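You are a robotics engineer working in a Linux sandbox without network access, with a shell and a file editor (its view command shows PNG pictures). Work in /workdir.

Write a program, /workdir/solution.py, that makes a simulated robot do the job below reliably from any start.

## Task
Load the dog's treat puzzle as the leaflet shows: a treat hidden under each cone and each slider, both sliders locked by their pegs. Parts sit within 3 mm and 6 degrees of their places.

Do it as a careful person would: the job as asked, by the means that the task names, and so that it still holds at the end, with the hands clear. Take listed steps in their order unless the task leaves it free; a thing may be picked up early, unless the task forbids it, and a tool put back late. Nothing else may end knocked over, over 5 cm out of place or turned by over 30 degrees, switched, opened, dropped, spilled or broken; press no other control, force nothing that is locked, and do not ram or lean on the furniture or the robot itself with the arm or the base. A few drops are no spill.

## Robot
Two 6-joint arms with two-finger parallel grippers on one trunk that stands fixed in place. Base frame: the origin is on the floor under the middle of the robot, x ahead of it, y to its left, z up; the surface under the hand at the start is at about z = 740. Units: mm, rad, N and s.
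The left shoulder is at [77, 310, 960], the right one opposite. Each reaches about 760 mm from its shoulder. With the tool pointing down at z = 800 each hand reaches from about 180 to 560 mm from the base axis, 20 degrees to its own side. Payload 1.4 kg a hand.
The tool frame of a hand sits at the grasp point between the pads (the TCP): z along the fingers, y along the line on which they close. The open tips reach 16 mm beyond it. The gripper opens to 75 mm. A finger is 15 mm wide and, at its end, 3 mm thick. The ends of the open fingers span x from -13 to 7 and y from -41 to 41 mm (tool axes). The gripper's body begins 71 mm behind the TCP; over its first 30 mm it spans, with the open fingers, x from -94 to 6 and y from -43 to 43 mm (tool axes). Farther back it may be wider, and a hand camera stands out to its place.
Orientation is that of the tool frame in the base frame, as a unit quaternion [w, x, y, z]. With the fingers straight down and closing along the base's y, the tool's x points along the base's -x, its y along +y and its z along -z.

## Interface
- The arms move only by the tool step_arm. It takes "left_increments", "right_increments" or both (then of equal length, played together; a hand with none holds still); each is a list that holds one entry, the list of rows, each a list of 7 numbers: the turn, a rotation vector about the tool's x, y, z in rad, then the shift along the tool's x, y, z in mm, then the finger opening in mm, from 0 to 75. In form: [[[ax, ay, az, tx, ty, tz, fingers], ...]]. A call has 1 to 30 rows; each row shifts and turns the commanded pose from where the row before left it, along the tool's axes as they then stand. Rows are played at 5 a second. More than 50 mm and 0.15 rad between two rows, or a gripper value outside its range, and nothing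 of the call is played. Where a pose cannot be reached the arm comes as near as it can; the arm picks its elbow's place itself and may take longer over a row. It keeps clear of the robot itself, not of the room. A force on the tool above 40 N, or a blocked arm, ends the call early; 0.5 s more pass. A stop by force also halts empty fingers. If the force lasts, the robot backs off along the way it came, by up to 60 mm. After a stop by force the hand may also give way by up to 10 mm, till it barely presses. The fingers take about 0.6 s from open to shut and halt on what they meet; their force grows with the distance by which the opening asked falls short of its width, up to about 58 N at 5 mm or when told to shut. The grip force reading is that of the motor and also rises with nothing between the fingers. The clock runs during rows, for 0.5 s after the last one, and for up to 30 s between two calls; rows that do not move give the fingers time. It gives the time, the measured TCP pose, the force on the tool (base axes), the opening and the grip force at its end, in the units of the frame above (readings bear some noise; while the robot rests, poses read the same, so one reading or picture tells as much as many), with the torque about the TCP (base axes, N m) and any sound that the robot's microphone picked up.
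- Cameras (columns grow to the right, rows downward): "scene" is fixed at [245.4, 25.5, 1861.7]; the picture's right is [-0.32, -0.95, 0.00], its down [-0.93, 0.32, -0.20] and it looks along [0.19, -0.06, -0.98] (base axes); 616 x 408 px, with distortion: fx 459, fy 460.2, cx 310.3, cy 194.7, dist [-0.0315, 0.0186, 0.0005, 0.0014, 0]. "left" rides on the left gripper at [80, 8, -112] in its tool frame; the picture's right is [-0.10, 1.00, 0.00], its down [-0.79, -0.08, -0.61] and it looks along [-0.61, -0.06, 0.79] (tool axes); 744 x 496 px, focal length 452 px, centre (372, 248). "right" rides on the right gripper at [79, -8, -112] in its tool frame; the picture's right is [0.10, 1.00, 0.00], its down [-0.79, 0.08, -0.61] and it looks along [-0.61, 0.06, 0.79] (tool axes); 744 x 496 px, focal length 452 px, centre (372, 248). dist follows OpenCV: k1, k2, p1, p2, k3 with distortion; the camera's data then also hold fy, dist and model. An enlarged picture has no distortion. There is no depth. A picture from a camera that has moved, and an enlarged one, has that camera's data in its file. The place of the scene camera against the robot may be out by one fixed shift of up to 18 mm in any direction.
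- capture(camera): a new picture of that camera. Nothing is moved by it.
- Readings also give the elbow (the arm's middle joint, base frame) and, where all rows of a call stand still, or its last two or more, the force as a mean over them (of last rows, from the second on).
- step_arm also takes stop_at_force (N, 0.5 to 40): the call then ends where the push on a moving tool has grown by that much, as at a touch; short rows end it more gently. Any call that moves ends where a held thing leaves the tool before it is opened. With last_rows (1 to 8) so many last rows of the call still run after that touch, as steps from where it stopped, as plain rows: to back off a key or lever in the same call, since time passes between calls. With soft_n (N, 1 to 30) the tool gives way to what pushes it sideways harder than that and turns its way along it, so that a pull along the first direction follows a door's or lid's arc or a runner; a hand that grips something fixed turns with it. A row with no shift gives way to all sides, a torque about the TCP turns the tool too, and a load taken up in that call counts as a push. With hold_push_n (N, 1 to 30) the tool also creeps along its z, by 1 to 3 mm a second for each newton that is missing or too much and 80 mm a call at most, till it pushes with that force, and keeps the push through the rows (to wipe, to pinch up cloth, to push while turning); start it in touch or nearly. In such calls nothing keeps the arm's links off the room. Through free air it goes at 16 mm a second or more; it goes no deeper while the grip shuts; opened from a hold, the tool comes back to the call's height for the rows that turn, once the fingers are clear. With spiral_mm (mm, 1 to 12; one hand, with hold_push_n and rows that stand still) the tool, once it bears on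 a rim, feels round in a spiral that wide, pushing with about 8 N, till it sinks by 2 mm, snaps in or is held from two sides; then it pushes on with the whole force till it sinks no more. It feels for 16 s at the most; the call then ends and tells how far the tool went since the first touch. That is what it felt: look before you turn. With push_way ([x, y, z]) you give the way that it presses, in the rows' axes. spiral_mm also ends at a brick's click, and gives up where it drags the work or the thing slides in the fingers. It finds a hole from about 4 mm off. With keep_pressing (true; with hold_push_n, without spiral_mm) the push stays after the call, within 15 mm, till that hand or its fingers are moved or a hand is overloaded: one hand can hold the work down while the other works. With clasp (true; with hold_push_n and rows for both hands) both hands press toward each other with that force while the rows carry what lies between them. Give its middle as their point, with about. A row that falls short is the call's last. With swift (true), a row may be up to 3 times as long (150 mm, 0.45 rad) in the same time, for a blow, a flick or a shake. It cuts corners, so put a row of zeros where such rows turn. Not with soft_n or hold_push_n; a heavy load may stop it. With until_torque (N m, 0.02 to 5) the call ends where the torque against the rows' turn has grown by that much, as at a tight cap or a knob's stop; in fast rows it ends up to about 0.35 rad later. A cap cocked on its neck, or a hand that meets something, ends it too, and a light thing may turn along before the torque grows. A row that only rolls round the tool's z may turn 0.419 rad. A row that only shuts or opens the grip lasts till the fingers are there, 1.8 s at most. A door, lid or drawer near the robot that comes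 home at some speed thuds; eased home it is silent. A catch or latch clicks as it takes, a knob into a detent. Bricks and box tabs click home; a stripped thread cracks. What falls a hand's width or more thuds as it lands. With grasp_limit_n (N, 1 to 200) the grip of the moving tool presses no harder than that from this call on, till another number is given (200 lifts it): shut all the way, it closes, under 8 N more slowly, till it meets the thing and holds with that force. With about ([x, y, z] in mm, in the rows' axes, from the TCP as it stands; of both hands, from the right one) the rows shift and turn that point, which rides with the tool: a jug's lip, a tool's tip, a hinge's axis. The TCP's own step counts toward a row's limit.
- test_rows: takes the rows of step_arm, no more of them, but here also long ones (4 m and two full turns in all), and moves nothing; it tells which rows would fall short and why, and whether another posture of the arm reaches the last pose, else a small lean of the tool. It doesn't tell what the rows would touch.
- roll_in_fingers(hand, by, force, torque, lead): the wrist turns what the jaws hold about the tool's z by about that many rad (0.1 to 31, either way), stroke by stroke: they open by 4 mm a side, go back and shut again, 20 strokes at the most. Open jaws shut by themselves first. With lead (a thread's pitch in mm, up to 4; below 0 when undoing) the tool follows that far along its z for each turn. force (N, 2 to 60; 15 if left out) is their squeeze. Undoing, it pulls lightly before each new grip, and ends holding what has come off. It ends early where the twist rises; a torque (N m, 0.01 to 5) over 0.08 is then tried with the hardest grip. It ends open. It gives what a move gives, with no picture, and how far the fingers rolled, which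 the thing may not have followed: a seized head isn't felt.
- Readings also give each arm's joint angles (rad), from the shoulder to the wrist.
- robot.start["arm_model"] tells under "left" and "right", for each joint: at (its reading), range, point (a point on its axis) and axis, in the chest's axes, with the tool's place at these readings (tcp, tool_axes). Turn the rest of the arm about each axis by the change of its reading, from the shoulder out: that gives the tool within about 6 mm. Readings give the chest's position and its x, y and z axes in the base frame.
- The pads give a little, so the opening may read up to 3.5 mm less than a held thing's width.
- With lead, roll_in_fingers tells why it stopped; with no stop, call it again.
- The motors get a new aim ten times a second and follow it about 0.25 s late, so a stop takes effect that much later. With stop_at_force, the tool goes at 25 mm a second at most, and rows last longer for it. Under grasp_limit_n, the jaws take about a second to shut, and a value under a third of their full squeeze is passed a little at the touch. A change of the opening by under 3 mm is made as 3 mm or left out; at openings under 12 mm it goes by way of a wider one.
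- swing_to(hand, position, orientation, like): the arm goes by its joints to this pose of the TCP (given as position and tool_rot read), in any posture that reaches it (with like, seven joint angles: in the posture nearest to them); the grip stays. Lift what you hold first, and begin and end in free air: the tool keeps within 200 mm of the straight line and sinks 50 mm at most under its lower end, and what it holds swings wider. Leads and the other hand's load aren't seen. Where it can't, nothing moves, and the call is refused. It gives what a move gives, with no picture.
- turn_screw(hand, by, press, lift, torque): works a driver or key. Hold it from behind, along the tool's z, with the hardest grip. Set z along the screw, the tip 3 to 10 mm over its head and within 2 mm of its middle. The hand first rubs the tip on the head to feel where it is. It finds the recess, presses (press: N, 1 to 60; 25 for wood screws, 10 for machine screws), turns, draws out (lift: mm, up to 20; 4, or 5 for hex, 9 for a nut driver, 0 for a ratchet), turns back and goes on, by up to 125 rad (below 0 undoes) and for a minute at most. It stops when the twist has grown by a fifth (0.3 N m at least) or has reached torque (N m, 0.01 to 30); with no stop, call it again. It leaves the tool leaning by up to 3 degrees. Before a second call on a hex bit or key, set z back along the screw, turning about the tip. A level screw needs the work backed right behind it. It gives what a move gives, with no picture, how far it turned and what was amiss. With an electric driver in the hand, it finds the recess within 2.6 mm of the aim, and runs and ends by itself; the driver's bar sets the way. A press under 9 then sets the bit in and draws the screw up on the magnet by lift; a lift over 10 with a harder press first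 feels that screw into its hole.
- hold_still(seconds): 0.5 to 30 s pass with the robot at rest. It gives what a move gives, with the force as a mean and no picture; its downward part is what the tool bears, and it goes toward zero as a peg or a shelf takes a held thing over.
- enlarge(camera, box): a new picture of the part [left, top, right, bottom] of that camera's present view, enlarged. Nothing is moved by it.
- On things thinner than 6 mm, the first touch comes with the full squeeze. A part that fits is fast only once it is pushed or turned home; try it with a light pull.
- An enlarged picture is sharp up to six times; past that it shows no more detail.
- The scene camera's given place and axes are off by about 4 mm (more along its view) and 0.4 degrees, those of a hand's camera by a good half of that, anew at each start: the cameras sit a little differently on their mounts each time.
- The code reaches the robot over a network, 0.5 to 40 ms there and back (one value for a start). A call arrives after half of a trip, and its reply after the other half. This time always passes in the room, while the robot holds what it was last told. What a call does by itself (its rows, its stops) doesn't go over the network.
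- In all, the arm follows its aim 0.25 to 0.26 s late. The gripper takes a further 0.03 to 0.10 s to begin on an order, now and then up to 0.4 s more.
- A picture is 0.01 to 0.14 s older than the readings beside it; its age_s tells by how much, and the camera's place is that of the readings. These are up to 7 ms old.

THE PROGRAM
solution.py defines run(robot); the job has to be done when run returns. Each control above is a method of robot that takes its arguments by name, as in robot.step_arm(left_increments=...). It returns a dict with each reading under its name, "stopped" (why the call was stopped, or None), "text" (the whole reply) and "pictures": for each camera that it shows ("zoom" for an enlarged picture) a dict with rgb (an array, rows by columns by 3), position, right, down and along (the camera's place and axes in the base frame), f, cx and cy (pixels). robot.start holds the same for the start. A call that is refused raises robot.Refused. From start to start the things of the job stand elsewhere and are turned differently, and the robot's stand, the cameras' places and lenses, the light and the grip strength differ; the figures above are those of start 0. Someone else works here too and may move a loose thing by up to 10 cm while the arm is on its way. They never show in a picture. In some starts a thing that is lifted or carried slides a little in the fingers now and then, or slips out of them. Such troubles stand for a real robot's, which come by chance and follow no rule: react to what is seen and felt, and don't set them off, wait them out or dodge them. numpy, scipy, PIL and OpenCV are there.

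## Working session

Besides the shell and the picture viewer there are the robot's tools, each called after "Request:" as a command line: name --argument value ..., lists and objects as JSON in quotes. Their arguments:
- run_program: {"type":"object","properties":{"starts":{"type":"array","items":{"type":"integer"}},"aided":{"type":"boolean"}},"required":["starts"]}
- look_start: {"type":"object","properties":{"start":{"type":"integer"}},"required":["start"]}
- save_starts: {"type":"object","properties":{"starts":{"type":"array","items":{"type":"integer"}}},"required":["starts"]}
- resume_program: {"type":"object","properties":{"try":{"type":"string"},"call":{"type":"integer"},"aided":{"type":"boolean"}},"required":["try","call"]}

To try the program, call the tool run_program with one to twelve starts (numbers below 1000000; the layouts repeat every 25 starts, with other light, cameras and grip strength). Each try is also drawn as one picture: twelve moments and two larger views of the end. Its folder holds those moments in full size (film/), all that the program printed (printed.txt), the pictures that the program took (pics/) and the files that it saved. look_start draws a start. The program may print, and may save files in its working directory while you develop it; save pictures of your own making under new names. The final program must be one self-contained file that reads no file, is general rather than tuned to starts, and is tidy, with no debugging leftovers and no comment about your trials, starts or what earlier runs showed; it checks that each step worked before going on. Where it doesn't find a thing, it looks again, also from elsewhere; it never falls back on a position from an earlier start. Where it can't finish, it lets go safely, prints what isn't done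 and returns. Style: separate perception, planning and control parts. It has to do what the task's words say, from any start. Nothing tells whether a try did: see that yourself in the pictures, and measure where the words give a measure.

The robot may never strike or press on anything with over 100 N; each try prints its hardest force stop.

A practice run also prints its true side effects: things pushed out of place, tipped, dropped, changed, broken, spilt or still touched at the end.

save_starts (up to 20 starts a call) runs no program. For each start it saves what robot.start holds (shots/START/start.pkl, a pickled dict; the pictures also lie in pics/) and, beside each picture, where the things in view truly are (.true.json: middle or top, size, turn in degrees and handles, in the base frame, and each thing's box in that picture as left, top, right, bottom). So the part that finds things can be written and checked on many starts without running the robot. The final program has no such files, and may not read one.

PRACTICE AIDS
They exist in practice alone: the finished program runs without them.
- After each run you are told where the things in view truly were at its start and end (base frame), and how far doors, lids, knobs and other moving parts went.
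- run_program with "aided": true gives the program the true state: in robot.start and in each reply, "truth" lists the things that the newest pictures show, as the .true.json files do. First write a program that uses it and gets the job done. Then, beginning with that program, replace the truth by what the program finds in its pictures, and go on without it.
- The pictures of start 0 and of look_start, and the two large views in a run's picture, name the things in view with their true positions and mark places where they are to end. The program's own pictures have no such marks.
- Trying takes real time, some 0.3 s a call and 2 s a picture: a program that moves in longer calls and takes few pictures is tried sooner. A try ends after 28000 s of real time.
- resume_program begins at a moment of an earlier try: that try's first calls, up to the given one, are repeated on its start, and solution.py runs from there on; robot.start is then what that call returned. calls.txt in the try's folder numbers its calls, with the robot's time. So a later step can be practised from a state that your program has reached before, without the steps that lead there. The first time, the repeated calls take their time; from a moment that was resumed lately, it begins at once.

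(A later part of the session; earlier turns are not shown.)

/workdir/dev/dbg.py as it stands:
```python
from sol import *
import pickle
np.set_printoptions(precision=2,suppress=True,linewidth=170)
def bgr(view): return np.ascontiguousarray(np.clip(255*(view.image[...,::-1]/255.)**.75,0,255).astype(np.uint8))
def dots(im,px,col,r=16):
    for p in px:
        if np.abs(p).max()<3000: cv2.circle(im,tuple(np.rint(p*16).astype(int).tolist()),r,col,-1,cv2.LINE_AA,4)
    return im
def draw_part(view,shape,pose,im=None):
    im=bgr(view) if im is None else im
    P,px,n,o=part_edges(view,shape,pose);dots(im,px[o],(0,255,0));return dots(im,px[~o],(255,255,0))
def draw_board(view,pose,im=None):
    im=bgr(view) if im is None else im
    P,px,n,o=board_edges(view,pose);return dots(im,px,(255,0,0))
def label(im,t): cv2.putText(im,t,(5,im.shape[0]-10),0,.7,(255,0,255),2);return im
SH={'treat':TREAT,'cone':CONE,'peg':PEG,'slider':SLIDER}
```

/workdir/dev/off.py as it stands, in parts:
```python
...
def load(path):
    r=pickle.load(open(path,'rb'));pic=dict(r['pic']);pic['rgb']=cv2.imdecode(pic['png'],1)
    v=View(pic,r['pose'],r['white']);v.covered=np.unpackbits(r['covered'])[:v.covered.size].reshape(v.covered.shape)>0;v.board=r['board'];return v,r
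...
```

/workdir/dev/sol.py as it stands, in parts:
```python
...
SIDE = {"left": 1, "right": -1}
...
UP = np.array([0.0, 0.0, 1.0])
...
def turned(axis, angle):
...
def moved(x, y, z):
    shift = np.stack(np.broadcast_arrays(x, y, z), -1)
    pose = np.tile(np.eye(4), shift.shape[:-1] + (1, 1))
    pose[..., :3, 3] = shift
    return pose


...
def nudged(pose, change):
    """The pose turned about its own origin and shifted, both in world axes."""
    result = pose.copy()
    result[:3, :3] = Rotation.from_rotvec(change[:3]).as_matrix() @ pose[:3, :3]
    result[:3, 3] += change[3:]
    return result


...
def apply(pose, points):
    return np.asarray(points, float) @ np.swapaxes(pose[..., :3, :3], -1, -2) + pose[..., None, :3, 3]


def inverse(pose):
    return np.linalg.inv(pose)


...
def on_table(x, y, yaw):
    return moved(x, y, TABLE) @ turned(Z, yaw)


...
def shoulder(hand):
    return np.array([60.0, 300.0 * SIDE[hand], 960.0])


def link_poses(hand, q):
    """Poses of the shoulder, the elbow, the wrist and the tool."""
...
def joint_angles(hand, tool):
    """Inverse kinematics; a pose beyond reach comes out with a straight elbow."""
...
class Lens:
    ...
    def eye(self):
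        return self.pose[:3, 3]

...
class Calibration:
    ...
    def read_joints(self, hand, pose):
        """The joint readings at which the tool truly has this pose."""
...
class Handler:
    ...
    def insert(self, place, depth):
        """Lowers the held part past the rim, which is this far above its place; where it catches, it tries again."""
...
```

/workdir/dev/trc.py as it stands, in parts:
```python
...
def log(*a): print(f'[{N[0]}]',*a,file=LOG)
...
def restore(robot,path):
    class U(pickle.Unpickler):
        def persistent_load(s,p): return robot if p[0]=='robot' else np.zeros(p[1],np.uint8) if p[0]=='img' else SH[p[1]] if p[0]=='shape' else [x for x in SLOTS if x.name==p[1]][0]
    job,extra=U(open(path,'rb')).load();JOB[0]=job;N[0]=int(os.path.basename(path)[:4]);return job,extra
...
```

```bash
cd /workdir/runs; awk -F'[][]' '$2>=500 && $2<=570' 030_start10/log.txt | grep -v "seated scene" | cut -c1-230 | head -90
```

```text
[504] SURVEY board [617.1 -60. ] -90.5 [('s', 731, -322), ('s', 561, 152), ('p', 506, -312), ('p', 736, 234), ('c', 633, -295), ('c', 458, 85), ('c', 547, 231)] placed t[-0.4  0.9] t[ 0.6 -1.9] t[ 0.2 -0.9] t[ 1.  -1.7] t[-0.7 -1.
[504]   TRUTH board [619.0, -71.0, 756.0] -91.0 treat [-48.9  49.2  14. ] t0; treat [-96.2 -48.7  14. ] t0; treat [ -0.1 -51.   14. ] t0; treat [49.2 48.9 14. ] t0; treat [ 94.9 -51.4  14. ] t0
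[504] TRANSFER ('right', 'slider', array([ 730.8, -321.8,  740. ]), 'tilt', 50, 'slider 2', np.float64(2.69))
[504] PICK
[505]   TEXT stops so far: 1, the hardest at 40 N
[506]   TEXT stops so far: 1, the hardest at 40 N
[506]   step r n=9 t=933  F=[-1.1 -0.1  0.7] w=42.2 g=0.1 lag [0.66 0.22 0.96] q [-4. 63. 60. 11. -4. -4.]
[507]  slide [-0.34  7.03  1.04] 0.82
[508]  fit slider 195/238 [ 0.1   0.54 -2.48  9.14  0.99 -3.41] at [ 739.59 -313.77  737.63]
[509]   TEXT stops so far: 1, the hardest at 40 N
[509]   step r n=14 t=936  F=[-0.8 -0.1  0.2] w=42.2 g=0.0 lag [1.3  0.6  0.67] q [-3. 75. 43. 17. -2. -2.]
[510]  fit slider 194/234 [-0.16 -0.28 -1.27  2.81  0.28  1.16] at [ 742.41 -313.49  738.79]
[511]   TEXT stops so far: 1, the hardest at 40 N
[512]   TEXT stops so far: 1, the hardest at 40 N
[513]   TEXT stops so far: 1, the hardest at 40 N
[513]   step r n=10 t=952  F=[-0.5 -0.1  0.6] w=42.2 g=0.1 lag [ 1.05 -0.04 -0.23] q [-3. 88. 18. 28. -0. -1.]
[514]  fit slider 93/233 [ 0.21 -0.21  1.36 -3.24  0.43  0.6 ] at [ 739.17 -313.06  739.39]
[514] SETBACK the slider is not where it should be
[515]   TEXT stops so far: 1, the hardest at 40 N
[515]   step r n=8 t=954  F=[-5.3 -0.1 15.9] w=42.2 g=0.0 lag [16.45 -0.32 28.15] q [-3. 85. 14. 30. -0. -1.]
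[516]   TEXT stops so far: 2, the hardest at 45 N / stopped in row 15 (right hand): the force on the tool passed its limit at 45 N (the readings are from after the stop); the commanded pose is now the measured one
[516] SETBACK the right arm's move ended early (stopped in row 15 (right hand): the force on the tool passed its limit at 45 N (the readings are from after the stop); the commanded pose is now the measured one)
[517]   TEXT stops so far: 3, the hardest at 45 N / stopped in row 5 (right hand): the force on the tool passed its limit at 44 N (the readings are from after the stop); the commanded pose is now the measured one
[517] SETBACK the right arm's move ended early (stopped in row 5 (right hand): the force on the tool passed its limit at 44 N (the readings are from after the stop); the commanded pose is now the measured one)
[518]   TEXT stops so far: 4, the hardest at 45 N / stopped in row 15 (right hand): the arm was blocked; the commanded pose is now the measured one
[518] SETBACK the right arm's move ended early (stopped in row 15 (right hand): the arm was blocked; the commanded pose is now the measured one)
[519]   TEXT stops so far: 5, the hardest at 45 N / stopped in row 3 (right hand): the force on the tool passed its limit at 40 N (the readings are from after the stop); the commanded pose is now the measured one
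[519] SETBACK the right arm's move ended early (stopped in row 3 (right hand): the force on the tool passed its limit at 40 N (the readings are from after the stop); the commanded pose is now the measured one)
[520]   TEXT stops so far: 6, the hardest at 45 N / stopped in row 30 (right hand): the arm was blocked; the commanded pose is now the measured one
[520] SETBACK the right arm's move ended early (stopped in row 30 (right hand): the arm was blocked; the commanded pose is now the measured one)
[521]   TEXT stops so far: 6, the hardest at 45 N
[522]   TEXT stops so far: 6, the hardest at 45 N
[523]   TEXT stops so far: 6, the hardest at 45 N
[523]   step r n=30 t=991  F=[-1.   0.9 -0.6] w=42.2 g=0.0 lag [ 1.44 -2.8   1.44] q [-91.   9.  91.  84.  -2.  -2.]
[531] SURVEY board [617.1 -60. ] -90.5 [('s', 750, -323), ('s', 561, 152), ('p', 506, -312), ('p', 736, 234), ('c', 641, -288), ('c', 458, 85), ('c', 546, 230)] placed t[-0.4  0.9] t[ 0.7 -1.9] t[ 0.3 -0.9] t[ 1.  -1.7] t[-0.7 -1.
[531]   TRUTH board [619.0, -71.0, 756.0] -91.0 treat [-48.9  49.2  14. ] t0; treat [-96.2 -48.7  14. ] t0; treat [ -0.1 -51.   14. ] t0; treat [49.2 48.9 14. ] t0; treat [ 94.9 -51.4  14. ] t0
[531] TRANSFER ('left', 'slider', array([560.76, 152.04, 740.  ]), 'tilt', 25, None, np.float64(3.82))
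[531] PICK
[532]   TEXT stops so far: 6, the hardest at 45 N
[532]   step l n=30 t=1004  F=[-2.5 -0.1  0.5] w=42.5 g=0.1 lag [ 1.46 -0.43  0.33] q [-13.  52.  64.  45.  23.  59.]
[533]  slide [-5.31 -1.23 -0.6 ] 0.97
[534]  fit slider 237/265 [ 0.27  0.3   0.19  0.16 -0.68 -1.41] at [555.61 150.13 737.99]
[535]   TEXT stops so far: 6, the hardest at 45 N
[535]   step l n=9 t=1007  F=[-1.2  1.  -0.3] w=42.5 g=0.0 lag [ 1.15 -1.43  0.09] q [-14.  55.  66.  40.  22.  58.]
[536]  fit slider 225/261 [-0.13 -0.03  0.54 -0.26  0.84  0.81] at [555.35 150.97 738.8 ]
[537]   TEXT stops so far: 6, the hardest at 45 N
[537]   step l n=7 t=1009  F=[-0.2  1.1  1.4] w=42.5 g=0.0 lag [-0.72 -0.33  0.16] q [-15.  57.  67.  37.  22.  56.]
[538]  fit slider 212/244 [-0.   -0.05 -0.33  0.22 -0.12 -0.08] at [555.57 150.84 738.72]
[539]   TEXT stops so far: 6, the hardest at 45 N
[539]   step l n=3 t=1012 {'grasp_limit_n': 20} F=[0.1 0.  0.2] w=21.1 g=17.8 lag [-0.92 -0.13 -1.24] q [-15.  58.  67.  38.  22.  56.]
[540]   TEXT stops so far: 6, the hardest at 45 N
[540]   step l n=7 t=1014  F=[-1.1  0.3 -0.7] w=21.1 g=16.9 lag [-0.85 -0.54 -3.46] q [-15.  56.  65.  41.  22.  56.]
[541]  fit slider 158/201 [ 0.03  0.28  0.04 -0.19  0.34  0.86] at [553.22 150.28 761.16]
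[541]   held [ 8.31 -0.07 28.53] ax [-0.42 -0.   -0.91] 
[541] SET_DOWN
[542]   TEXT stops so far: 6, the hardest at 45 N
[542]   step l n=28 t=1020  F=[-1.1  0.5 -0.2] w=21.1 g=17.5 lag [-1.35  0.77  2.65] q [-60.  30. 112.  10.   2.   4.]
[543]  fit slider 164/202 [-0.02 -0.06 -0.47  0.17 -0.23 -0.15] at [268.5  -59.37 767.52]
[543]   held [ 8.11 -0.03 28.79] ax [-0.42 -0.   -0.91] 
[544]   TEXT stops so far: 6, the hardest at 45 N
[544]   step l n=13 t=1023  F=[-1.6  2.9  2.1] w=21.1 g=16.9 lag [-0.73  0.6  -0.49] q [-60.  34. 114.   4.   2.   4.]
[544] RELEASE
[545]   TEXT stops so far: 6, the hardest at 45 N
[545]   step l n=3 t=1025  F=[ 0.5 -1.4  1.7] w=32.0 g=0.0 lag [-1.03  0.5  -0.79] q [-60.  34. 114.   4.   2.   3.]
[546]   TEXT stops so far: 6, the hardest at 45 N
[546]   step l n=8 t=1027  F=[ 0.7 -0.8 -1. ] w=32.0 g=0.0 lag [ 0.49  0.04 -2.59] q [-60.  30. 113.   9.   2.   3.]
[547]   TEXT stops so far: 6, the hardest at 45 N
[547]   step l n=8 t=1029  F=[-0.3 -1.3  0. ] w=32.0 g=0.0 lag [ 0.    0.32 -2.27] q [-60.  26. 110.  15.   2.   3.]
[548]   TEXT stops so far: 6, the hardest at 45 N
[548]   step l n=26 t=1035  F=[0.4 0.9 0.2] w=32.0 g=0.2 lag [-1.01 -1.49 -2.53] q [28.  3. 97. 76.  2.  2.]
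[556] SURVEY board [617.1  -60.01] -90.5 [('s', 272, -50), ('s', 750, -323), ('p', 506, -312), ('p', 736, 234), ('c', 641, -288), ('c', 458, 85), ('c', 547, 231)] placed t[-0.4  0.9] t[ 0.7 -1.9] t[ 0.3 -0.9] t[ 1.  -1.7] t[-0.7 -
[556]   TRUTH board [619.0, -71.0, 756.0] -91.0 treat [-48.9  49.2  14. ] t0; treat [-96.2 -48.7  14. ] t0; treat [ -0.1 -51.   14. ] t0; treat [49.2 48.9 14. ] t0; treat [ 94.9 -51.4  14. ] t0
[556] TRANSFER ('left', 'slider', array([272.07, -49.73, 740.  ]), 'tilt', 55, 'slider 1', np.float64(2.56))
[556] PICK
[557]   TEXT stops so far: 6, the hardest at 45 N
[558]   TEXT stops so far: 6, the hardest at 45 N
[558]   step l n=7 t=1050  F=[ 0.5 -0.1  0.5] w=42.0 g=0.1 lag [-0.02  0.26 -0.21] q [-39.  26. 129.  -7.  51.  59.]
[559]  slide [-2.65  1.12  2.44] 0.8
[560]  fit slider 207/253 [  0.27  -0.02  -2.93  -4.47 -10.76  -2.42] at [264.95 -59.37 740.02]
[561]   TEXT stops so far: 6, the hardest at 45 N
[561]   step l n=9 t=1052  F=[-0.5  0.3  1. ] w=42.0 g=0.0 lag [ 0.55 -0.07 -0.15] q [-43.  33. 126. -10.  51.  59.]
[562]  fit slider 205/249 [-0.37  0.23  1.15  0.09  0.09 -0.07] at [265.04 -59.28 739.95]
[563]   TEXT stops so far: 6, the hardest at 45 N
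[563]   step l n=7 t=1054  F=[0.2 0.2 1.4] w=42.0 g=0.0 lag [ 0.14 -0.34  0.43] q [-46.  35. 126. -17.  50.  54.]
[564]  fit slider 198/223 [ 0.41 -0.13 -0.03 -0.59 -1.2  -0.13] at [264.45 -60.48 739.82]
[565]   TEXT stops so far: 6, the hardest at 45 N
[565]   step l n=3 t=1057 {'grasp_limit_n': 20} F=[-0.7  0.2 -0.2] w=21.1 g=16.9 lag [ 0.64 -0.24  0.03] q [-46.  35. 126. -18.  49.  53.]
[566]   TEXT stops so far: 6, the hardest at 45 N
[566]   step l n=7 t=1059  F=[-0.8  0.3 -0.5] w=21.1 g=16.7 lag [ 0.53  0.97 -1.77] q [-46.  31. 126. -13.  50.  54.]
[567]  fit slider 151/197 [-0.11 -0.02 -0.76  0.09  0.63  0.27] at [265.75 -59.07 763.35]
```

```bash
cd /workdir/dev; cat > /tmp/a4.py <<'EOF'
import sys; sys.path.insert(0,'/workdir/dev')
import os; os.chdir('/tmp')
from trc import *
import re,glob
out=[]
for run in sorted(glob.glob('/workdir/runs/030_start*')):
    st=sorted(glob.glob(run+'/state/*_step.pkl'));job,_=restore(None,st[-1]);cal=job.calibration
    if len(job.calibrated)<2: continue
    s=int(run.split('start')[1]);on=False;last=None
    for l in open(run+'/log.txt'):
        m=re.match(r'\[(\d+)\] SURVEY board \[\s*(\S+)\s+(\S+)\s*\] (\S+)',l)
        if m: B=np.array([float(m[2]),float(m[3]),float(m[4])])
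        m=re.match(r'\[(\d+)\]   TRUTH board \[(\S+), (\S+), \S+\] (\S+)',l)
        if m: BT=np.array([float(m[2]),float(m[3]),float(m[4])])
        m=re.match(r'\[(\d+)\]   step (.) .* q \[(.*)\]',l)
        if m: hand='left' if m[2]=='l' else 'right';qq=np.array(m[3].split(),float)
        if 'TRANSFER' in l: on=True
        m=re.match(r'\[(\d+)\]  fit board (\d+)/(\d+)',l)
        if m and on and int(m[2])>110 and int(m[2])/int(m[3])>.8:
            r=pickle.load(open(f'{run}/d/{int(m[1]):04d}_board.pkl','rb'))
            mount=job.handlers[hand].arm.mount
            q=cal.read_joints(hand,r['pose']@inverse(mount))
            if np.abs(np.degrees(q)-qq).max()>1.1: continue
            out.append(dict(s=s,hand=hand,q=q,rel=inverse(r['fit'])@r['pose']@inverse(mount),B=B,BT=BT,n=int(m[1])))
    print(s,'frame est',cal.errors[30:].round(1),'true',(B-BT).round(1),'L',np.degrees(cal.errors[:12]).round(1),cal.errors[12:15].round(1),'R',np.degrees(cal.errors[15:27]).round(1),cal.errors[27:30].round(1))
pickle.dump(out,open('/tmp/sight.pkl','wb'));print(len(out))
EOF
python3 /tmp/a4.py
```

```text
10 frame est [-6.   2.2  0.2] true [-1.9 11.   0.5] L [-0.   0.9  0.   3.1 -1.7 -4.2  0.8 -0.3 -0.4 -0.2 -0.7  0.1] [-2.   0.7  0.8] R [ 1.4 -1.5  0.2 -2.9  2.   2.5  0.4  0.4  0.6  0.4 -0.1  0.1] [ 2.8  0.5 -1.4]
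2 frame est [-3.5 16.7  0.9] true [-5.2  8.8 -0.7] L [ 0.9  0.9 -1.   0.4  1.7  0.4 -0.3  0.2  0.   0.2  1.3 -0.1] [-0.4 -1.5 -0.9] R [ 0.5 -0.3  0.1  1.1  2.7  1.3 -0.5  0.1  0.2  0.2  0.6 -0.1] [-1.  -0.6 -0.3]
25 frame est [-3.6  0.3  1. ] true [-1.2 -2.8  0. ] L [-0.3  0.6 -1.1  1.2 -0.6 -3.5  0.3  0.2  0.   0.2  0.5  0.1] [-1.4  0.5 -0.2] R [-0.4  0.  -0.8  0.2  0.7  0.5  0.2  0.3  0.2  0.3  0.  -0. ] [ 0.6 -0.1 -0.3]
26 frame est [-1.7 10.3  0.5] true [-3.   9.6  0.4] L [ 0.7  0.8 -0.6  1.9 -0.7 -0.  -0.4  0.  -0.2  0.   0.2 -0. ] [-0.6 -0.3 -0.5] R [-0.  -0.4  0.9  0.6 -0.3 -1.6 -0.3 -0.2 -0.1 -0.1  0.1 -0.1] [-1.5 -1.1  0.8]
3 frame est [1.4 0.5 0. ] true [-8.1 -0.7  0.3] L [ 0.9 -0.4  0.3  1.2  0.3 -1.6 -0.7  0.1  0.2  0.2  0.7 -0.1] [ 2.8 -0.6 -1.7] R [-0.8  0.9  0.4  3.6 -0.8 -0.3 -0.3 -0.4 -0.5 -0.3  0.1 -0.1] [-1.  -0.5  0.1]
30 frame est [14.2  2.2  0.3] true [ 3.8  1.4 -0.9] L [-0.4  0.7  0.4  3.  -0.3  4.3  0.6 -0.1 -0.1 -0.  -0.3  0.1] [-1.8  0.6  1.9] R [ 0.6 -0.7 -0.2  0.8  1.3  0.7  0.3  0.6  0.7  0.7 -0.3  0.1] [ 1.1  0.6 -1. ]
4 frame est [-7.1  5.3  1.4] true [-3.4 11.6  0.3] L [ 1.   0.6 -1.2  0.7 -0.7  1.4 -0.1  0.5  0.2  0.4  0.8 -0. ] [ 1.5 -0.4 -2.6] R [ 0.   0.1  0.2 -0.5 -1.9  2.1 -0.1 -0.1 -0.1 -0.2  0.4 -0. ] [ 0.2 -0.5  0.1]
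6 frame est [-8.  14.8  0.6] true [0.1 9.6 0.3] L [ 1.4  1.  -1.4 -1.1  2.3  0.4 -0.1  0.3 -0.   0.1  1.4 -0.1] [ 1.1 -0.7 -1.3] R [-0.6  1.  -1.6  1.2 -1.3  2.5 -1.1  0.2 -0.1  0.2  0.6 -0.2] [-1.9 -2.1 -0.4]
7 frame est [-2.9  0.9  0.1] true [-1.  -5.1 -0.1] L [-0.2  0.4 -0.3 -0.5 -1.1 -2.8 -0.2  0.  -0.1 -0.1  0.5 -0. ] [ 0.9 -0.4 -0.5] R [-0.9  0.9 -1.1  1.8  0.   1.6 -0.4  0.  -0.2  0.   0.2 -0. ] [-1.5 -0.1 -0.4]
8 frame est [-28.4   1.4  -0.2] true [-4.2 -0.2 -0.4] L [ 0.5  2.3 -3.6 -0.4 -0.3  2.2  0.4  0.3 -0.5 -0.   1.1  0.1] [-2.9  1.   1. ] R [ 0.3  0.6 -5.9 -1.5  2.8  0.5  0.8  1.4  0.6  1.2  0.  -0.2] [ 1.9 -1.7 -0.2]
9 frame est [17.5 10.7 -0.2] true [ 2.1  6.1 -0.1] L [ 1.  -0.1  0.8  2.3  0.6 -1.8 -0.4  0.   0.1  0.2  1.5 -0.1] [ 1.1 -1.2 -0.7] R [-0.4  0.6 -0.5  4.9  1.6 -3.4  0.1  0.1 -0.   0.3 -0.4 -0.1] [-1.  -0.6  0.2]
705
```

```bash
cd /workdir/dev; cat > /tmp/a5.py <<'EOF'
import sys; sys.path.insert(0,'/workdir/dev')
from dbg import *
from sol import *
data=pickle.load(open('/tmp/sight.pkl','rb'))
def torques(hand,q):
    up,el,wr,tool=link_poses(hand,q)
    sw=turned(Z,q[:,0])
    def lever(p,o): return np.einsum('ni,ni->n',(p-o),sw[:,:3,0])
    pu,pe,pw=up[:,:3,3],el[:,:3,3],wr[:,:3,3];ph=apply(tool,[(-44,0,-110)])[:,0]
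    cu,cf=(pu+pe)/2,(pe+pw)/2
    t4=1.0*lever(ph,pw);t3=1.0*lever(ph,pe)+1.0*lever(cf,pe);t2=1.0*lever(ph,pu)+1.0*lever(cf,pu)+1.2*lever(cu,pu)
    j5=wr@moved(0,0,74);t5=np.einsum('ni,ni->n',j5[:,:3,0],np.cross(ph-j5[:,:3,3],-UP))
    return np.stack([0*t2,t2/1000,t3/600,t4/150,t5/150,0*t2],1)
def fk(hand,q,L):
    q=q.T
    upper=moved(*shoulder(hand)+L[4:7])@turned(Z,q[0])@moved(20,0,0)@turned(Y,q[1])
    elbow=upper@moved(0,0,264+L[0])@turned(Y,q[2])
    wrist=elbow@moved(-60,0,245+L[1])@turned(Y,q[3])
    return wrist@moved(0,0,74+L[2])@turned(X,q[4])@turned(Z,q[5])@moved(44,0,166.3)
names=dict(off=(6,.04),shift=(3,2.),rot=(3,.004),grav=(6,.02),gain=(6,.02),L=(7,4.),harm=(12,.01))
def model(use,rows,verbose=False):
    hand=rows[0]['hand'];q=np.array([r['q'] for r in rows]);rel=np.array([r['rel'] for r in rows])
    BT=np.array([r['BT'] for r in rows]);BS=np.array([r['B'] for r in rows]);tq=torques(hand,q)
    def unpack(x):
        p={};i=0
        for k,(n,s) in names.items():
            if k in use: p[k]=x[i:i+n]*s;i+=n
            else: p[k]=np.zeros(n)
        return p,x[i:]*[.4,.4,.4,.3]
    def res(x,raw=False):
        p,b=unpack(x)
        T=on_table(BT[:,0]+b[0],BT[:,1]+b[1],np.radians(BS[:,2]+b[3]))@rel;T[:,2,3]+=b[2]
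        P=fk(hand,q+p['off']+p['grav']*tq+p['gain']*(q-q.mean(0))+p['harm'][:6]*np.sin(2*q)+p['harm'][6:]*np.cos(2*q),p['L'])@nudged(np.eye(4),np.r_[p['rot'],p['shift']])
        d=T[:,:3,3]-P[:,:3,3];a=Rotation.from_matrix(T[:,:3,:3]@P[:,:3,:3].swapaxes(1,2)).as_rotvec()*57.3
        if raw: return d,a
        return np.r_[d.ravel()/1.2,a.ravel()/.2,x]
    n=sum(names[k][0] for k in use)+4
    x=least_squares(res,np.zeros(n),loss='soft_l1').x
    d,a=res(x,True);return np.sqrt((d**2).mean()),np.sqrt((a**2).mean()),unpack(x)[0]
groups={}
for r in data: groups.setdefault((r['s'],r['hand']),[]).append(r)
for use in (('off','shift','rot'),('off','shift','rot','grav'),('off','shift','rot','L'),('off','shift','rot','gain'),('off','shift','rot','grav','L')):
    print(use);tot=[]
    for k,rows in groups.items():
        if len(rows)<25: continue
        d,a,p=model(use,rows);tot.append((d,a))
        print('  ',k,len(rows),round(d,2),round(a,2),'off',np.degrees(p['off']).round(1),'sh',p['shift'].round(1),*[(n,(p[n]*(57.3 if n=='grav' else 100 if n=='gain' else 1)).round(1)) for n in use[3:]])
    print(np.mean(tot,0))
EOF
python3 /tmp/a5.py
```

```text
('off', 'shift', 'rot')
   (10, 'left') 30 1.08 0.11 off [ 0.1  2.1 -3.2  5.3 -1.7 -4.1] sh [-2.5  0.5  0.3]
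   (2, 'right') 52 0.61 0.12 off [ 0.8  0.3 -0.5  1.3  2.8  1.4] sh [ 0.4  0.4 -1. ]
   (25, 'right') 34 0.6 0.1 off [ 0.4 -0.2  0.5 -0.7  0.8  1. ] sh [ 1.5 -0.6 -2.2]
   (26, 'right') 71 0.57 0.11 off [-0.3  0.1  0.3  1.  -0.3 -1.8] sh [ 0.3  0.4 -2.7]
   (26, 'left') 28 0.88 0.11 off [ 0.4  1.  -1.   1.8 -1.  -0.6] sh [ 1.1  0.5 -2.2]
   (3, 'right') 56 0.85 0.1 off [-0.8  1.3 -1.7  5.1 -0.7  0.2] sh [ 1.1 -0.2  0.2]
   (30, 'right') 30 0.61 0.13 off [ 0.4  0.3 -0.2  0.2  1.4 -0.1] sh [ 0.9 -0.3 -1.9]
   (4, 'right') 49 0.68 0.13 off [-1.1 -0.2  0.7 -0.5 -1.9  1.8] sh [ 1.1 -0.2 -2.6]
   (6, 'right') 37 0.91 0.17 off [-1.1  0.3 -0.7  1.3 -1.4  2.4] sh [ 1.4 -0.6 -0.4]
   (7, 'right') 49 0.64 0.11 off [-0.2  0.4 -0.3  1.2  0.1  2.2] sh [ 0.6 -0.3 -2.2]
   (8, 'left') 36 0.91 0.17 off [-0.5 -1.2  2.2 -2.6 -0.7  1.3] sh [ 1.9  0.1 -1.7]
   (8, 'right') 30 1.33 0.1 off [ 1.1 -3.1  5.1 -8.8  2.5  0.7] sh [ 3.4  2.  -4.9]
   (9, 'right') 63 0.68 0.11 off [ 0.4  1.1 -1.5  5.3  2.1 -2.9] sh [1.6 0.2 0.4]
   (9, 'left') 31 0.84 0.15 off [ 1.   1.1 -0.6  2.5 -0.2 -2.4] sh [ 1.2  0.4 -2.4]
[0.8  0.12]
('off', 'shift', 'rot', 'grav')
   (10, 'left') 30 1.03 0.09 off [ 0.1  1.  -2.5  4.6 -1.7 -4.1] sh [-2.6  0.3  1.8] ('grav', array([ 0. ,  0.6, -0.1,  0.8, -0.5, -0. ]))
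   (2, 'right') 52 0.52 0.11 off [ 0.9  0.1 -0.5  1.2  2.8  1.5] sh [ 0.3  0.2 -0.7] ('grav', array([ 0. , -0. ,  0.2,  1.1,  0.8, -0. ]))
   (25, 'right') 34 0.56 0.1 off [ 0.4 -0.7  0.2 -0.7  0.9  1. ] sh [ 1.3 -0.3 -1.2] ('grav', array([-0. ,  0.4,  0.5,  0.3,  0.3,  0. ]))
   (26, 'right') 71 0.53 0.09 off [-0.3 -0.1  0.4  1.1 -0.4 -1.7] sh [ 0.5  0.3 -1.7] ('grav', array([-0. ,  0.1, -0.2,  0.9,  1. ,  0. ]))
   (26, 'left') 28 0.88 0.11 off [ 0.4  0.9 -0.8  1.9 -1.  -0.6] sh [ 1.1  0.5 -1.8] ('grav', array([ 0. ,  0.1, -0.3,  0.2,  0.5,  0. ]))
   (3, 'right') 56 0.75 0.09 off [-0.7  1.  -1.6  4.9 -0.7  0.1] sh [ 1.2 -0.1  1. ] ('grav', array([-0. , -0.1,  0.5,  0.9,  0.7,  0. ]))
   (30, 'right') 30 0.57 0.1 off [ 0.4 -0.4 -0.3  0.5  1.3 -0.3] sh [ 1.  -0.4 -0. ] ('grav', array([ 0. ,  0.4,  0.2,  0.4, -0.1,  0. ]))
   (4, 'right') 49 0.66 0.12 off [-1.  -0.5  0.7 -0.6 -2.   1.7] sh [ 1.4 -0.2 -1.5] ('grav', array([ 0. ,  0.1,  0.1,  0.6, -0.4, -0. ]))
   (6, 'right') 37 0.92 0.16 off [-1.1  0.4 -1.   1.2 -1.4  2.4] sh [ 1.5 -0.5 -0.7] ('grav', array([ 0. , -0.1,  0.5,  0.2, -0.6, -0. ]))
   (7, 'right') 49 0.62 0.1 off [-0.2  0.2 -0.2  1.2  0.1  2.1] sh [ 0.4 -0.2 -1.8] ('grav', array([-0. ,  0.1,  0.2,  0.3,  0.8, -0. ]))
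   (8, 'left') 36 0.79 0.15 off [-0.5 -2.9  2.  -2.7 -0.9  1.2] sh [ 1.5 -0.1 -0.4] ('grav', array([0. , 1.4, 0.8, 0.2, 0.8, 0. ]))
   (8, 'right') 30 1.3 0.09 off [ 1.  -3.8  4.8 -8.7  2.3  0.7] sh [ 3.1  2.1 -3.5] ('grav', array([-0. ,  0.4,  0.9,  0.3,  1.4, -0. ]))
   (9, 'right') 63 0.64 0.09 off [ 0.4  0.6 -1.3  5.1  2.1 -2.8] sh [1.4 0.  1.5] ('grav', array([-0. ,  0.1,  0.4,  0.9,  0.7,  0. ]))
   (9, 'left') 31 0.82 0.14 off [ 1.   1.1 -0.8  2.6 -0.1 -2.4] sh [ 1.4  0.6 -1. ] ('grav', array([ 0. , -0. , -0.1,  0.8,  0.1, -0. ]))
[0.76 0.11]
('off', 'shift', 'rot', 'L')
   (10, 'left') 30 0.76 0.11 off [-0.1  1.1 -1.   4.1 -1.7 -4.1] sh [-0.  -0.6  0.5] ('L', array([-1.7, -2.4, -4.3,  0. , 12.5, -3.2, -0.3]))
   (2, 'right') 52 0.45 0.12 off [ 0.8 -0.1  0.1  1.   2.8  1.4] sh [ 0.5  0.1 -3.2] ('L', array([-0.5, -0.8, -1.5, -0. ,  5.1,  2. , -3.5]))
   (25, 'right') 34 0.52 0.1 off [ 0.3  0.4 -0.7 -0.1  0.8  1. ] sh [ 0.9 -0.1 -1. ] ('L', array([-0. , -0.8, -2.7,  0. , -1.3, -1. , -2.4]))
   (26, 'right') 71 0.47 0.11 off [-0.3 -0.4  1.3  0.7 -0.3 -1.8] sh [ 0.8  0.9 -2.8] ('L', array([ 0.2, -0.5, -1.8, -0. ,  8.6,  1.3, -2.2]))
   (26, 'left') 28 0.73 0.11 off [ 0.2  0.5  0.1  1.3 -1.  -0.5] sh [ 2.   0.1 -1.2] ('L', array([-0.6, -1.8, -1. , -0. ,  5.2, -3.3,  0.1]))
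   (3, 'right') 56 0.64 0.1 off [-0.2  0.6 -0.7  4.8 -0.7  0.1] sh [ 1.3 -0.1 -0.2] ('L', array([-1.2, -1.8, -3. ,  0. , 19.4, -1.3, -4.4]))
   (30, 'right') 30 0.56 0.13 off [-0.2  0.1 -0.   0.1  1.4 -0.2] sh [ 1.2 -0.4 -0.6] ('L', array([-0.1, -1.8, -0.8, -0. , -0.3,  5.3, -0.7]))
   (4, 'right') 49 0.64 0.13 off [-0.5 -0.3  0.8 -0.6 -1.9  1.8] sh [ 1.4 -0.3 -1.5] ('L', array([-0.5, -0.7, -2. , -0. ,  2.6, -3.9, -1.1]))
   (6, 'right') 37 0.79 0.17 off [-0.6 -0.1 -0.1  1.1 -1.4  2.5] sh [ 1.  -0.5 -3.7] ('L', array([-2.2, -1.9,  1.5, -0. ,  6.1, -2.3, -1.9]))
   (7, 'right') 49 0.5 0.1 off [-0.1 -0.1  0.6  0.8  0.1  2.1] sh [ 0.7 -0.2 -2.6] ('L', array([-0.7, -2.2, -0.5,  0. ,  8.3,  0.5, -1.3]))
   (8, 'left') 36 0.74 0.17 off [-0.5  0.4  0.5 -2.6 -0.7  1.3] sh [ 1.6 -0.5 -0.9] ('L', array([ 0.5, -3.7, -2.6,  0. , -1.6,  1.5,  0.9]))
   (8, 'right') 30 0.56 0.11 off [ 0.4  0.6 -1.4 -6.1  2.5  0.6] sh [ 0.5  0.8 -3.6] ('L', array([ -3.1,  -4.2,  -1. ,  -0. , -26.7,   2.8,   0.7]))
   (9, 'right') 63 0.55 0.11 off [ 0.2  0.5 -0.3  4.8  2.1 -3. ] sh [ 1.4  0.1 -0.1] ('L', array([-1.9, -1.8, -2.5,  0. , 20.5,  4. , -2.1]))
   (9, 'left') 31 0.61 0.15 off [ 0.4  0.4  0.6  2.2 -0.2 -2.4] sh [ 2.7  0.7 -0.6] ('L', array([-0.3, -1.1, -2.7,  0. , 12.4, -0.7, -1.1]))
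[0.61 0.12]
('off', 'shift', 'rot', 'gain')
   (10, 'left') 30 0.81 0.1 off [ 0.1  1.7 -2.8  5.2 -1.7 -4.1] sh [-2.1  0.3  1.7] ('gain', array([-2. ,  0.4, -0.1, -0.7,  0.6, -0. ]))
   (2, 'right') 52 0.55 0.11 off [ 0.9  0.2 -0.4  1.3  2.8  1.4] sh [ 0.6 -0.1 -0.7] ('gain', array([-0.4, -0.3, -0.4, -0.5, -0.1, -0.2]))
   (25, 'right') 34 0.57 0.09 off [ 0.4 -0.4  0.6 -0.7  0.9  1. ] sh [ 1.5 -0.4 -1.2] ('gain', array([ 0.1,  0.2, -0.5, -0.6, -0. , -0.2]))
   (26, 'right') 71 0.52 0.1 off [-0.3  0.   0.2  1.3 -0.4 -1.7] sh [ 0.6  0.3 -1.8] ('gain', array([-0.3, -0.1, -0.3, -0.9, -0.5,  0. ]))
   (26, 'left') 28 0.72 0.09 off [ 0.4  1.1 -1.1  1.9 -1.  -0.5] sh [ 1.2  0.3 -2. ] ('gain', array([-1.7,  0.4,  0.3, -0. , -0.3, -0.2]))
   (3, 'right') 56 0.74 0.09 off [-0.8  1.  -1.5  5.3 -0.8  0.2] sh [ 1.1 -0.   1.2] ('gain', array([-0.6, -0.4, -0.6, -0.9, -0.6,  0. ]))
   (30, 'right') 30 0.57 0.1 off [ 0.4 -0.1 -0.3  0.5  1.3 -0.3] sh [ 1.5 -0.6 -0. ] ('gain', array([-0.5,  0.7,  0.1,  0.4,  0.8, -0.2]))
   (4, 'right') 49 0.62 0.11 off [-1.  -0.4  0.8 -0.5 -2.   1.6] sh [ 2.2 -0.3 -1.4] ('gain', array([-0.8,  0.2, -0. , -0.7,  0.8, -0.2]))
   (6, 'right') 37 0.85 0.15 off [-1.1  0.5 -0.6  0.9 -1.4  2.4] sh [ 1.5 -0.5 -2.3] ('gain', array([-0.7, -0.7, -0.4,  0.2,  0.5, -0.2]))
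   (7, 'right') 49 0.54 0.11 off [-0.3  0.5 -0.7  1.4  0.1  2.1] sh [ 0.6 -0.5 -1.7] ('gain', array([-1.5, -0.1, -0.1, -0.3, -0.4, -0.1]))
   (8, 'left') 36 0.75 0.13 off [-0.5 -1.3  2.2 -2.7 -0.9  1.3] sh [ 2.2 -0.1 -1.6] ('gain', array([-1.1,  0.7, -1.1, -0.7, -0.6, -0.8]))
   (8, 'right') 30 1.49 0.11 off [  1.4  -5.8   9.3 -10.1   2.4   0.7] sh [ 3.9  2.6 -2.1] ('gain', array([ 2.5,  0.5, -2.1, -0.7, -0.6,  0.6]))
   (9, 'right') 63 0.61 0.1 off [ 0.4  0.6 -0.8  5.2  2.1 -2.9] sh [1.3 0.2 1.3] ('gain', array([-1.1, -0.5, -0.8, -0.8, -0.4,  0.1]))
   (9, 'left') 31 0.84 0.15 off [ 1.2  1.3 -1.3  3.2 -0.2 -2.4] sh [ 1.4  0.6 -1.1] ('gain', array([-0.3,  0.6,  0.4, -0.6, -0.1, -0. ]))
[0.73 0.11]
('off', 'shift', 'rot', 'grav', 'L')
   (10, 'left') 30 0.76 0.09 off [-0.1  0.4 -0.9  3.8 -1.7 -4.1] sh [-0.1 -0.6  0.6] ('grav', array([-0. ,  0.4,  0.1,  0.7, -0.4, -0. ])) ('L', array([-2.5, -2. , -2.8,  0. , 12.2, -3.1, -0.1]))
   (2, 'right') 52 0.44 0.1 off [ 0.8 -0.6  0.1  1.   2.8  1.4] sh [ 0.5  0.1 -2.1] ('grav', array([-0. ,  0.3,  0.4,  0.8,  1.4,  0. ])) ('L', array([-0.4,  0.2,  0.2, -0. ,  5.2,  1.8, -1.2]))
   (25, 'right') 34 0.52 0.1 off [ 0.3 -0.2 -0.6 -0.2  0.9  1. ] sh [ 0.8 -0.1 -0.9] ('grav', array([ 0. ,  0.3,  0.1,  0.3,  0.2, -0. ])) ('L', array([-0.4, -0.4, -1.5,  0. , -1.3, -0.7, -1.7]))
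   (26, 'right') 71 0.45 0.09 off [-0.2 -0.8  1.2  0.8 -0.4 -1.8] sh [ 0.7  0.8 -1.9] ('grav', array([ 0. ,  0.2,  0.2,  0.6,  1.1, -0. ])) ('L', array([ 0.1, -0. , -0.5,  0. ,  8.5,  0.5, -0.7]))
   (26, 'left') 28 0.72 0.11 off [ 0.2  0.   0.4  1.4 -1.  -0.5] sh [ 1.7  0.1 -1.1] ('grav', array([ 0. ,  0.3, -0.2,  0.2,  0.7, -0. ])) ('L', array([-0.9, -1.3, -0.7,  0. ,  5.5, -3.4, -0. ]))
   (3, 'right') 56 0.64 0.08 off [-0.3  0.  -0.5  4.7 -0.7  0.1] sh [1.3 0.  0.4] ('grav', array([-0. ,  0.3,  0.1,  0.7,  0.8,  0. ])) ('L', array([-1.3, -1.1, -1.4, -0. , 19.4, -0.9, -2.8]))
   (30, 'right') 30 0.54 0.1 off [-0.3 -0.7  0.1  0.2  1.3 -0.3] sh [ 1.1 -0.3 -0.5] ('grav', array([-0. ,  0.5,  0.4,  0.4, -0. , -0. ])) ('L', array([-0.1, -0. , -0.5,  0. , -0.3,  5.6, -0.4]))
   (4, 'right') 49 0.64 0.12 off [-0.6 -0.6  1.1 -0.7 -2.   1.7] sh [ 1.7 -0.3 -1.3] ('grav', array([ 0. ,  0.1, -0.1,  0.6, -0.4,  0. ])) ('L', array([-0.2, -0.9, -0.5, -0. ,  2.6, -3.2, -0.2]))
   (6, 'right') 37 0.8 0.16 off [-0.7 -0.5 -0.1  1.1 -1.4  2.3] sh [ 1.  -0.5 -4. ] ('grav', array([-0. ,  0.3,  0.3,  0.2, -0.6, -0. ])) ('L', array([-2.2, -1.3,  3.1,  0. ,  5.9, -1.7, -1.1]))
   (7, 'right') 49 0.49 0.1 off [-0.1 -0.5  0.7  0.9  0.1  2.1] sh [ 0.5 -0.2 -1.9] ('grav', array([0. , 0.3, 0.1, 0.3, 1. , 0. ])) ('L', array([-0.8, -1.6, -0.1,  0. ,  8.5,  0.6, -0.6]))
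   (8, 'left') 36 0.73 0.15 off [-0.5 -1.5  0.9 -2.5 -0.9  1.3] sh [ 0.9 -0.4 -0.9] ('grav', array([0. , 1.2, 0.3, 0.3, 0.8, 0. ])) ('L', array([-1.3, -1.8, -0.7, -0. , -1.3,  1.1,  1.2]))
   (8, 'right') 30 0.56 0.09 off [ 0.4  0.3 -1.3 -6.1  2.4  0.6] sh [ 0.3  0.8 -2.8] ('grav', array([0. , 0.1, 0. , 0.5, 1.1, 0. ])) ('L', array([ -3. ,  -4.1,  -0.4,  -0. , -26.6,   2.5,   1.1]))
   (9, 'right') 63 0.55 0.08 off [ 0.2 -0.4 -0.1  4.8  2.1 -2.9] sh [1.2 0.1 0.4] ('grav', array([-0. ,  0.5,  0.3,  0.6,  0.9, -0. ])) ('L', array([-2.4, -0.7, -1. ,  0. , 21.2,  4.1, -0.7]))
   (9, 'left') 31 0.6 0.13 off [ 0.4  0.1  0.4  2.1 -0.2 -2.4] sh [ 2.6  0.7 -0.5] ('grav', array([ 0. ,  0.1,  0.6,  0.6,  0.2, -0. ])) ('L', array([-0.4, -1. , -0.6,  0. , 12.3, -0.4, -0.2]))
[0.6  0.11]
```

```bash
cd /workdir/dev; cat > /tmp/a6.py <<'EOF'
import sys; sys.path.insert(0,'/workdir/dev')
from dbg import *
from sol import *
for s in range(12):
    st=pickle.load(open(f'/workdir/shots/{s}/start.pkl','rb'))
    for h in SIDE:
        p=moved(*st[h+'_position']);p[:3,:3]=Rotation.from_quat(np.roll(st[h+'_tool_rot'],-1)).as_matrix()
        am=st['arm_model'][h]
        if s==0 and h=='left': print(am)
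        J=am['joints'] if 'joints' in am else am
        print(s,h,(joint_angles(h,p)).round(3),st[h+'_joint angles'],st['chest position'],[j['point'] for j in J][:2] if isinstance(J,list) else '')
EOF
python3 /tmp/a6.py
```

```text
{'at': [-0.55257, 0.074, 0.0, 1.65981, 1.40412, 1.57848, -0.55065], 'range': [[-2.58309, 3.01942], [-1.53589, 2.05949], [0.0, 0.0], [0.03491, 3.05433], [-1.53589, 1.53589], [0.03491, 3.10669], [-2.05949, 2.05949]], 'point': [[60.0, 300.0, -40.9], [77.0, 310.5, 0.0], [77.0, 310.5, 0.0], [93.6, 320.7, 263.3], [307.7, 452.7, 282.7], [341.5, 473.6, 208.9], [307.9, 453.2, 173.4]], 'axis': [[0.0, 0.0, -1.0], [-0.5249, 0.8512, 0.0], [0.0, 0.0, 0.0], [-0.5249, 0.8512, 0.0], [-0.5249, 0.8512, 0.0], [0.8512, 0.5249, 0.0036], [0.001, -0.0084, 1.0]], 'slides': [False, False, False, False, False, False, False], 'tcp': [263.8, 454.2, 42.5], 'tool_axes': [[-1.0, -0.0019, 0.001], [-0.0019, 1.0, 0.0084], [-0.001, 0.0084, -1.0]]}
0 left [ 0.55  0.07  1.66  1.41 -0.01  0.55] [-0.553, 0.073, 0.0, 1.66, 1.405, 1.578, -0.552] [-0.1, -0.2, 960.0] 
0 right [-0.61  0.08  1.8   1.26  0.01 -0.6 ] [-0.606, 0.077, 0.0, 1.798, 1.265, 1.581, -0.602] [-0.1, -0.2, 960.0] 
1 left [-0.68  0.11  1.54  1.49  0.01 -0.67] [0.677, 0.113, 0.0, 1.539, 1.487, 1.566, 0.675] [-0.1, 0.1, 960.0] 
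1 right [-0.62  0.07  1.69  1.37  0.01 -0.62] [-0.621, 0.075, 0.0, 1.691, 1.368, 1.58, -0.621] [-0.1, 0.1, 960.0] 
2 left [-0.59  0.36  1.44  1.33  0.01 -0.59] [0.592, 0.363, 0.0, 1.44, 1.335, 1.566, 0.588] [-0.1, -0.0, 960.0] 
2 right [ 0.28  0.23  1.62  1.29 -0.    0.28] [0.278, 0.225, 0.0, 1.62, 1.293, 1.567, 0.274] [-0.1, -0.0, 960.0] 
3 left [-0.53  0.25  1.59  1.3   0.   -0.52] [0.525, 0.246, 0.0, 1.595, 1.299, 1.567, 0.522] [0.0, -0.0, 959.9] 
3 right [-0.59  0.08  1.79  1.27  0.01 -0.59] [-0.59, 0.08, 0.0, 1.789, 1.271, 1.578, -0.59] [0.0, -0.0, 959.9] 
4 left [ 0.45  0.09  1.79  1.26 -0.01  0.44] [-0.449, 0.089, 0.0, 1.789, 1.26, 1.576, -0.445] [-0.0, -0.2, 960.0] 
4 right [-0.71  0.06  1.69  1.39  0.01 -0.71] [-0.712, 0.061, 0.0, 1.689, 1.386, 1.581, -0.71] [-0.0, -0.2, 960.0] 
5 left [ 0.57  0.08  1.8   1.27 -0.01  0.57] [-0.572, 0.08, 0.0, 1.799, 1.264, 1.58, -0.571] [0.1, -0.1, 960.1] 
5 right [ 0.47  0.16  1.53  1.45 -0.    0.47] [0.471, 0.159, 0.0, 1.534, 1.447, 1.567, 0.469] [0.1, -0.1, 960.1] 
6 left [ 0.47  0.09  1.79  1.26 -0.01  0.46] [-0.468, 0.086, 0.0, 1.787, 1.264, 1.578, -0.464] [0.1, -0.1, 959.8] 
6 right [ 0.45  0.12  1.64  1.38 -0.    0.45] [0.45, 0.117, 0.0, 1.641, 1.381, 1.567, 0.449] [0.1, -0.1, 959.8] 
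7 left [-0.6   0.37  1.43  1.34 -0.   -0.59] [0.597, 0.374, 0.0, 1.428, 1.34, 1.574, 0.593] [0.1, -0.1, 959.8] 
7 right [ 0.27  0.23  1.62  1.29 -0.01  0.27] [0.276, 0.225, 0.0, 1.621, 1.292, 1.566, 0.272] [0.1, -0.1, 959.8] 
8 left [-0.3   0.26  1.59  1.3  -0.   -0.29] [0.297, 0.255, 0.0, 1.588, 1.299, 1.574, 0.293] [0.1, 0.0, 960.0] 
8 right [0.6  0.38 1.42 1.35 0.   0.6 ] [0.6, 0.379, 0.0, 1.422, 1.346, 1.574, 0.597] [0.1, 0.0, 960.0] 
9 left [ 0.57  0.09  1.79  1.26 -0.01  0.57] [-0.571, 0.086, 0.0, 1.789, 1.264, 1.58, -0.569] [0.0, 0.1, 960.1] 
9 right [ 0.48  0.18  1.47  1.49 -0.    0.48] [0.48, 0.178, 0.0, 1.468, 1.489, 1.567, 0.478] [0.0, 0.1, 960.1] 
10 left [ 0.57  0.08  1.57  1.48 -0.01  0.57] [-0.569, 0.079, 0.0, 1.573, 1.484, 1.578, -0.569] [-0.1, 0.0, 960.0] 
10 right [0.57 0.32 1.5  1.33 0.   0.56] [0.569, 0.321, 0.0, 1.496, 1.328, 1.574, 0.565] [-0.1, 0.0, 960.0] 
11 left [ 0.46  0.09  1.64  1.41 -0.01  0.46] [-0.457, 0.089, 0.0, 1.641, 1.408, 1.58, -0.457] [-0.1, -0.2, 960.0] 
11 right [ 0.22  0.15  1.71  1.29 -0.    0.22] [0.22, 0.15, 0.0, 1.712, 1.285, 1.567, 0.22] [-0.1, -0.2, 960.0] 
```

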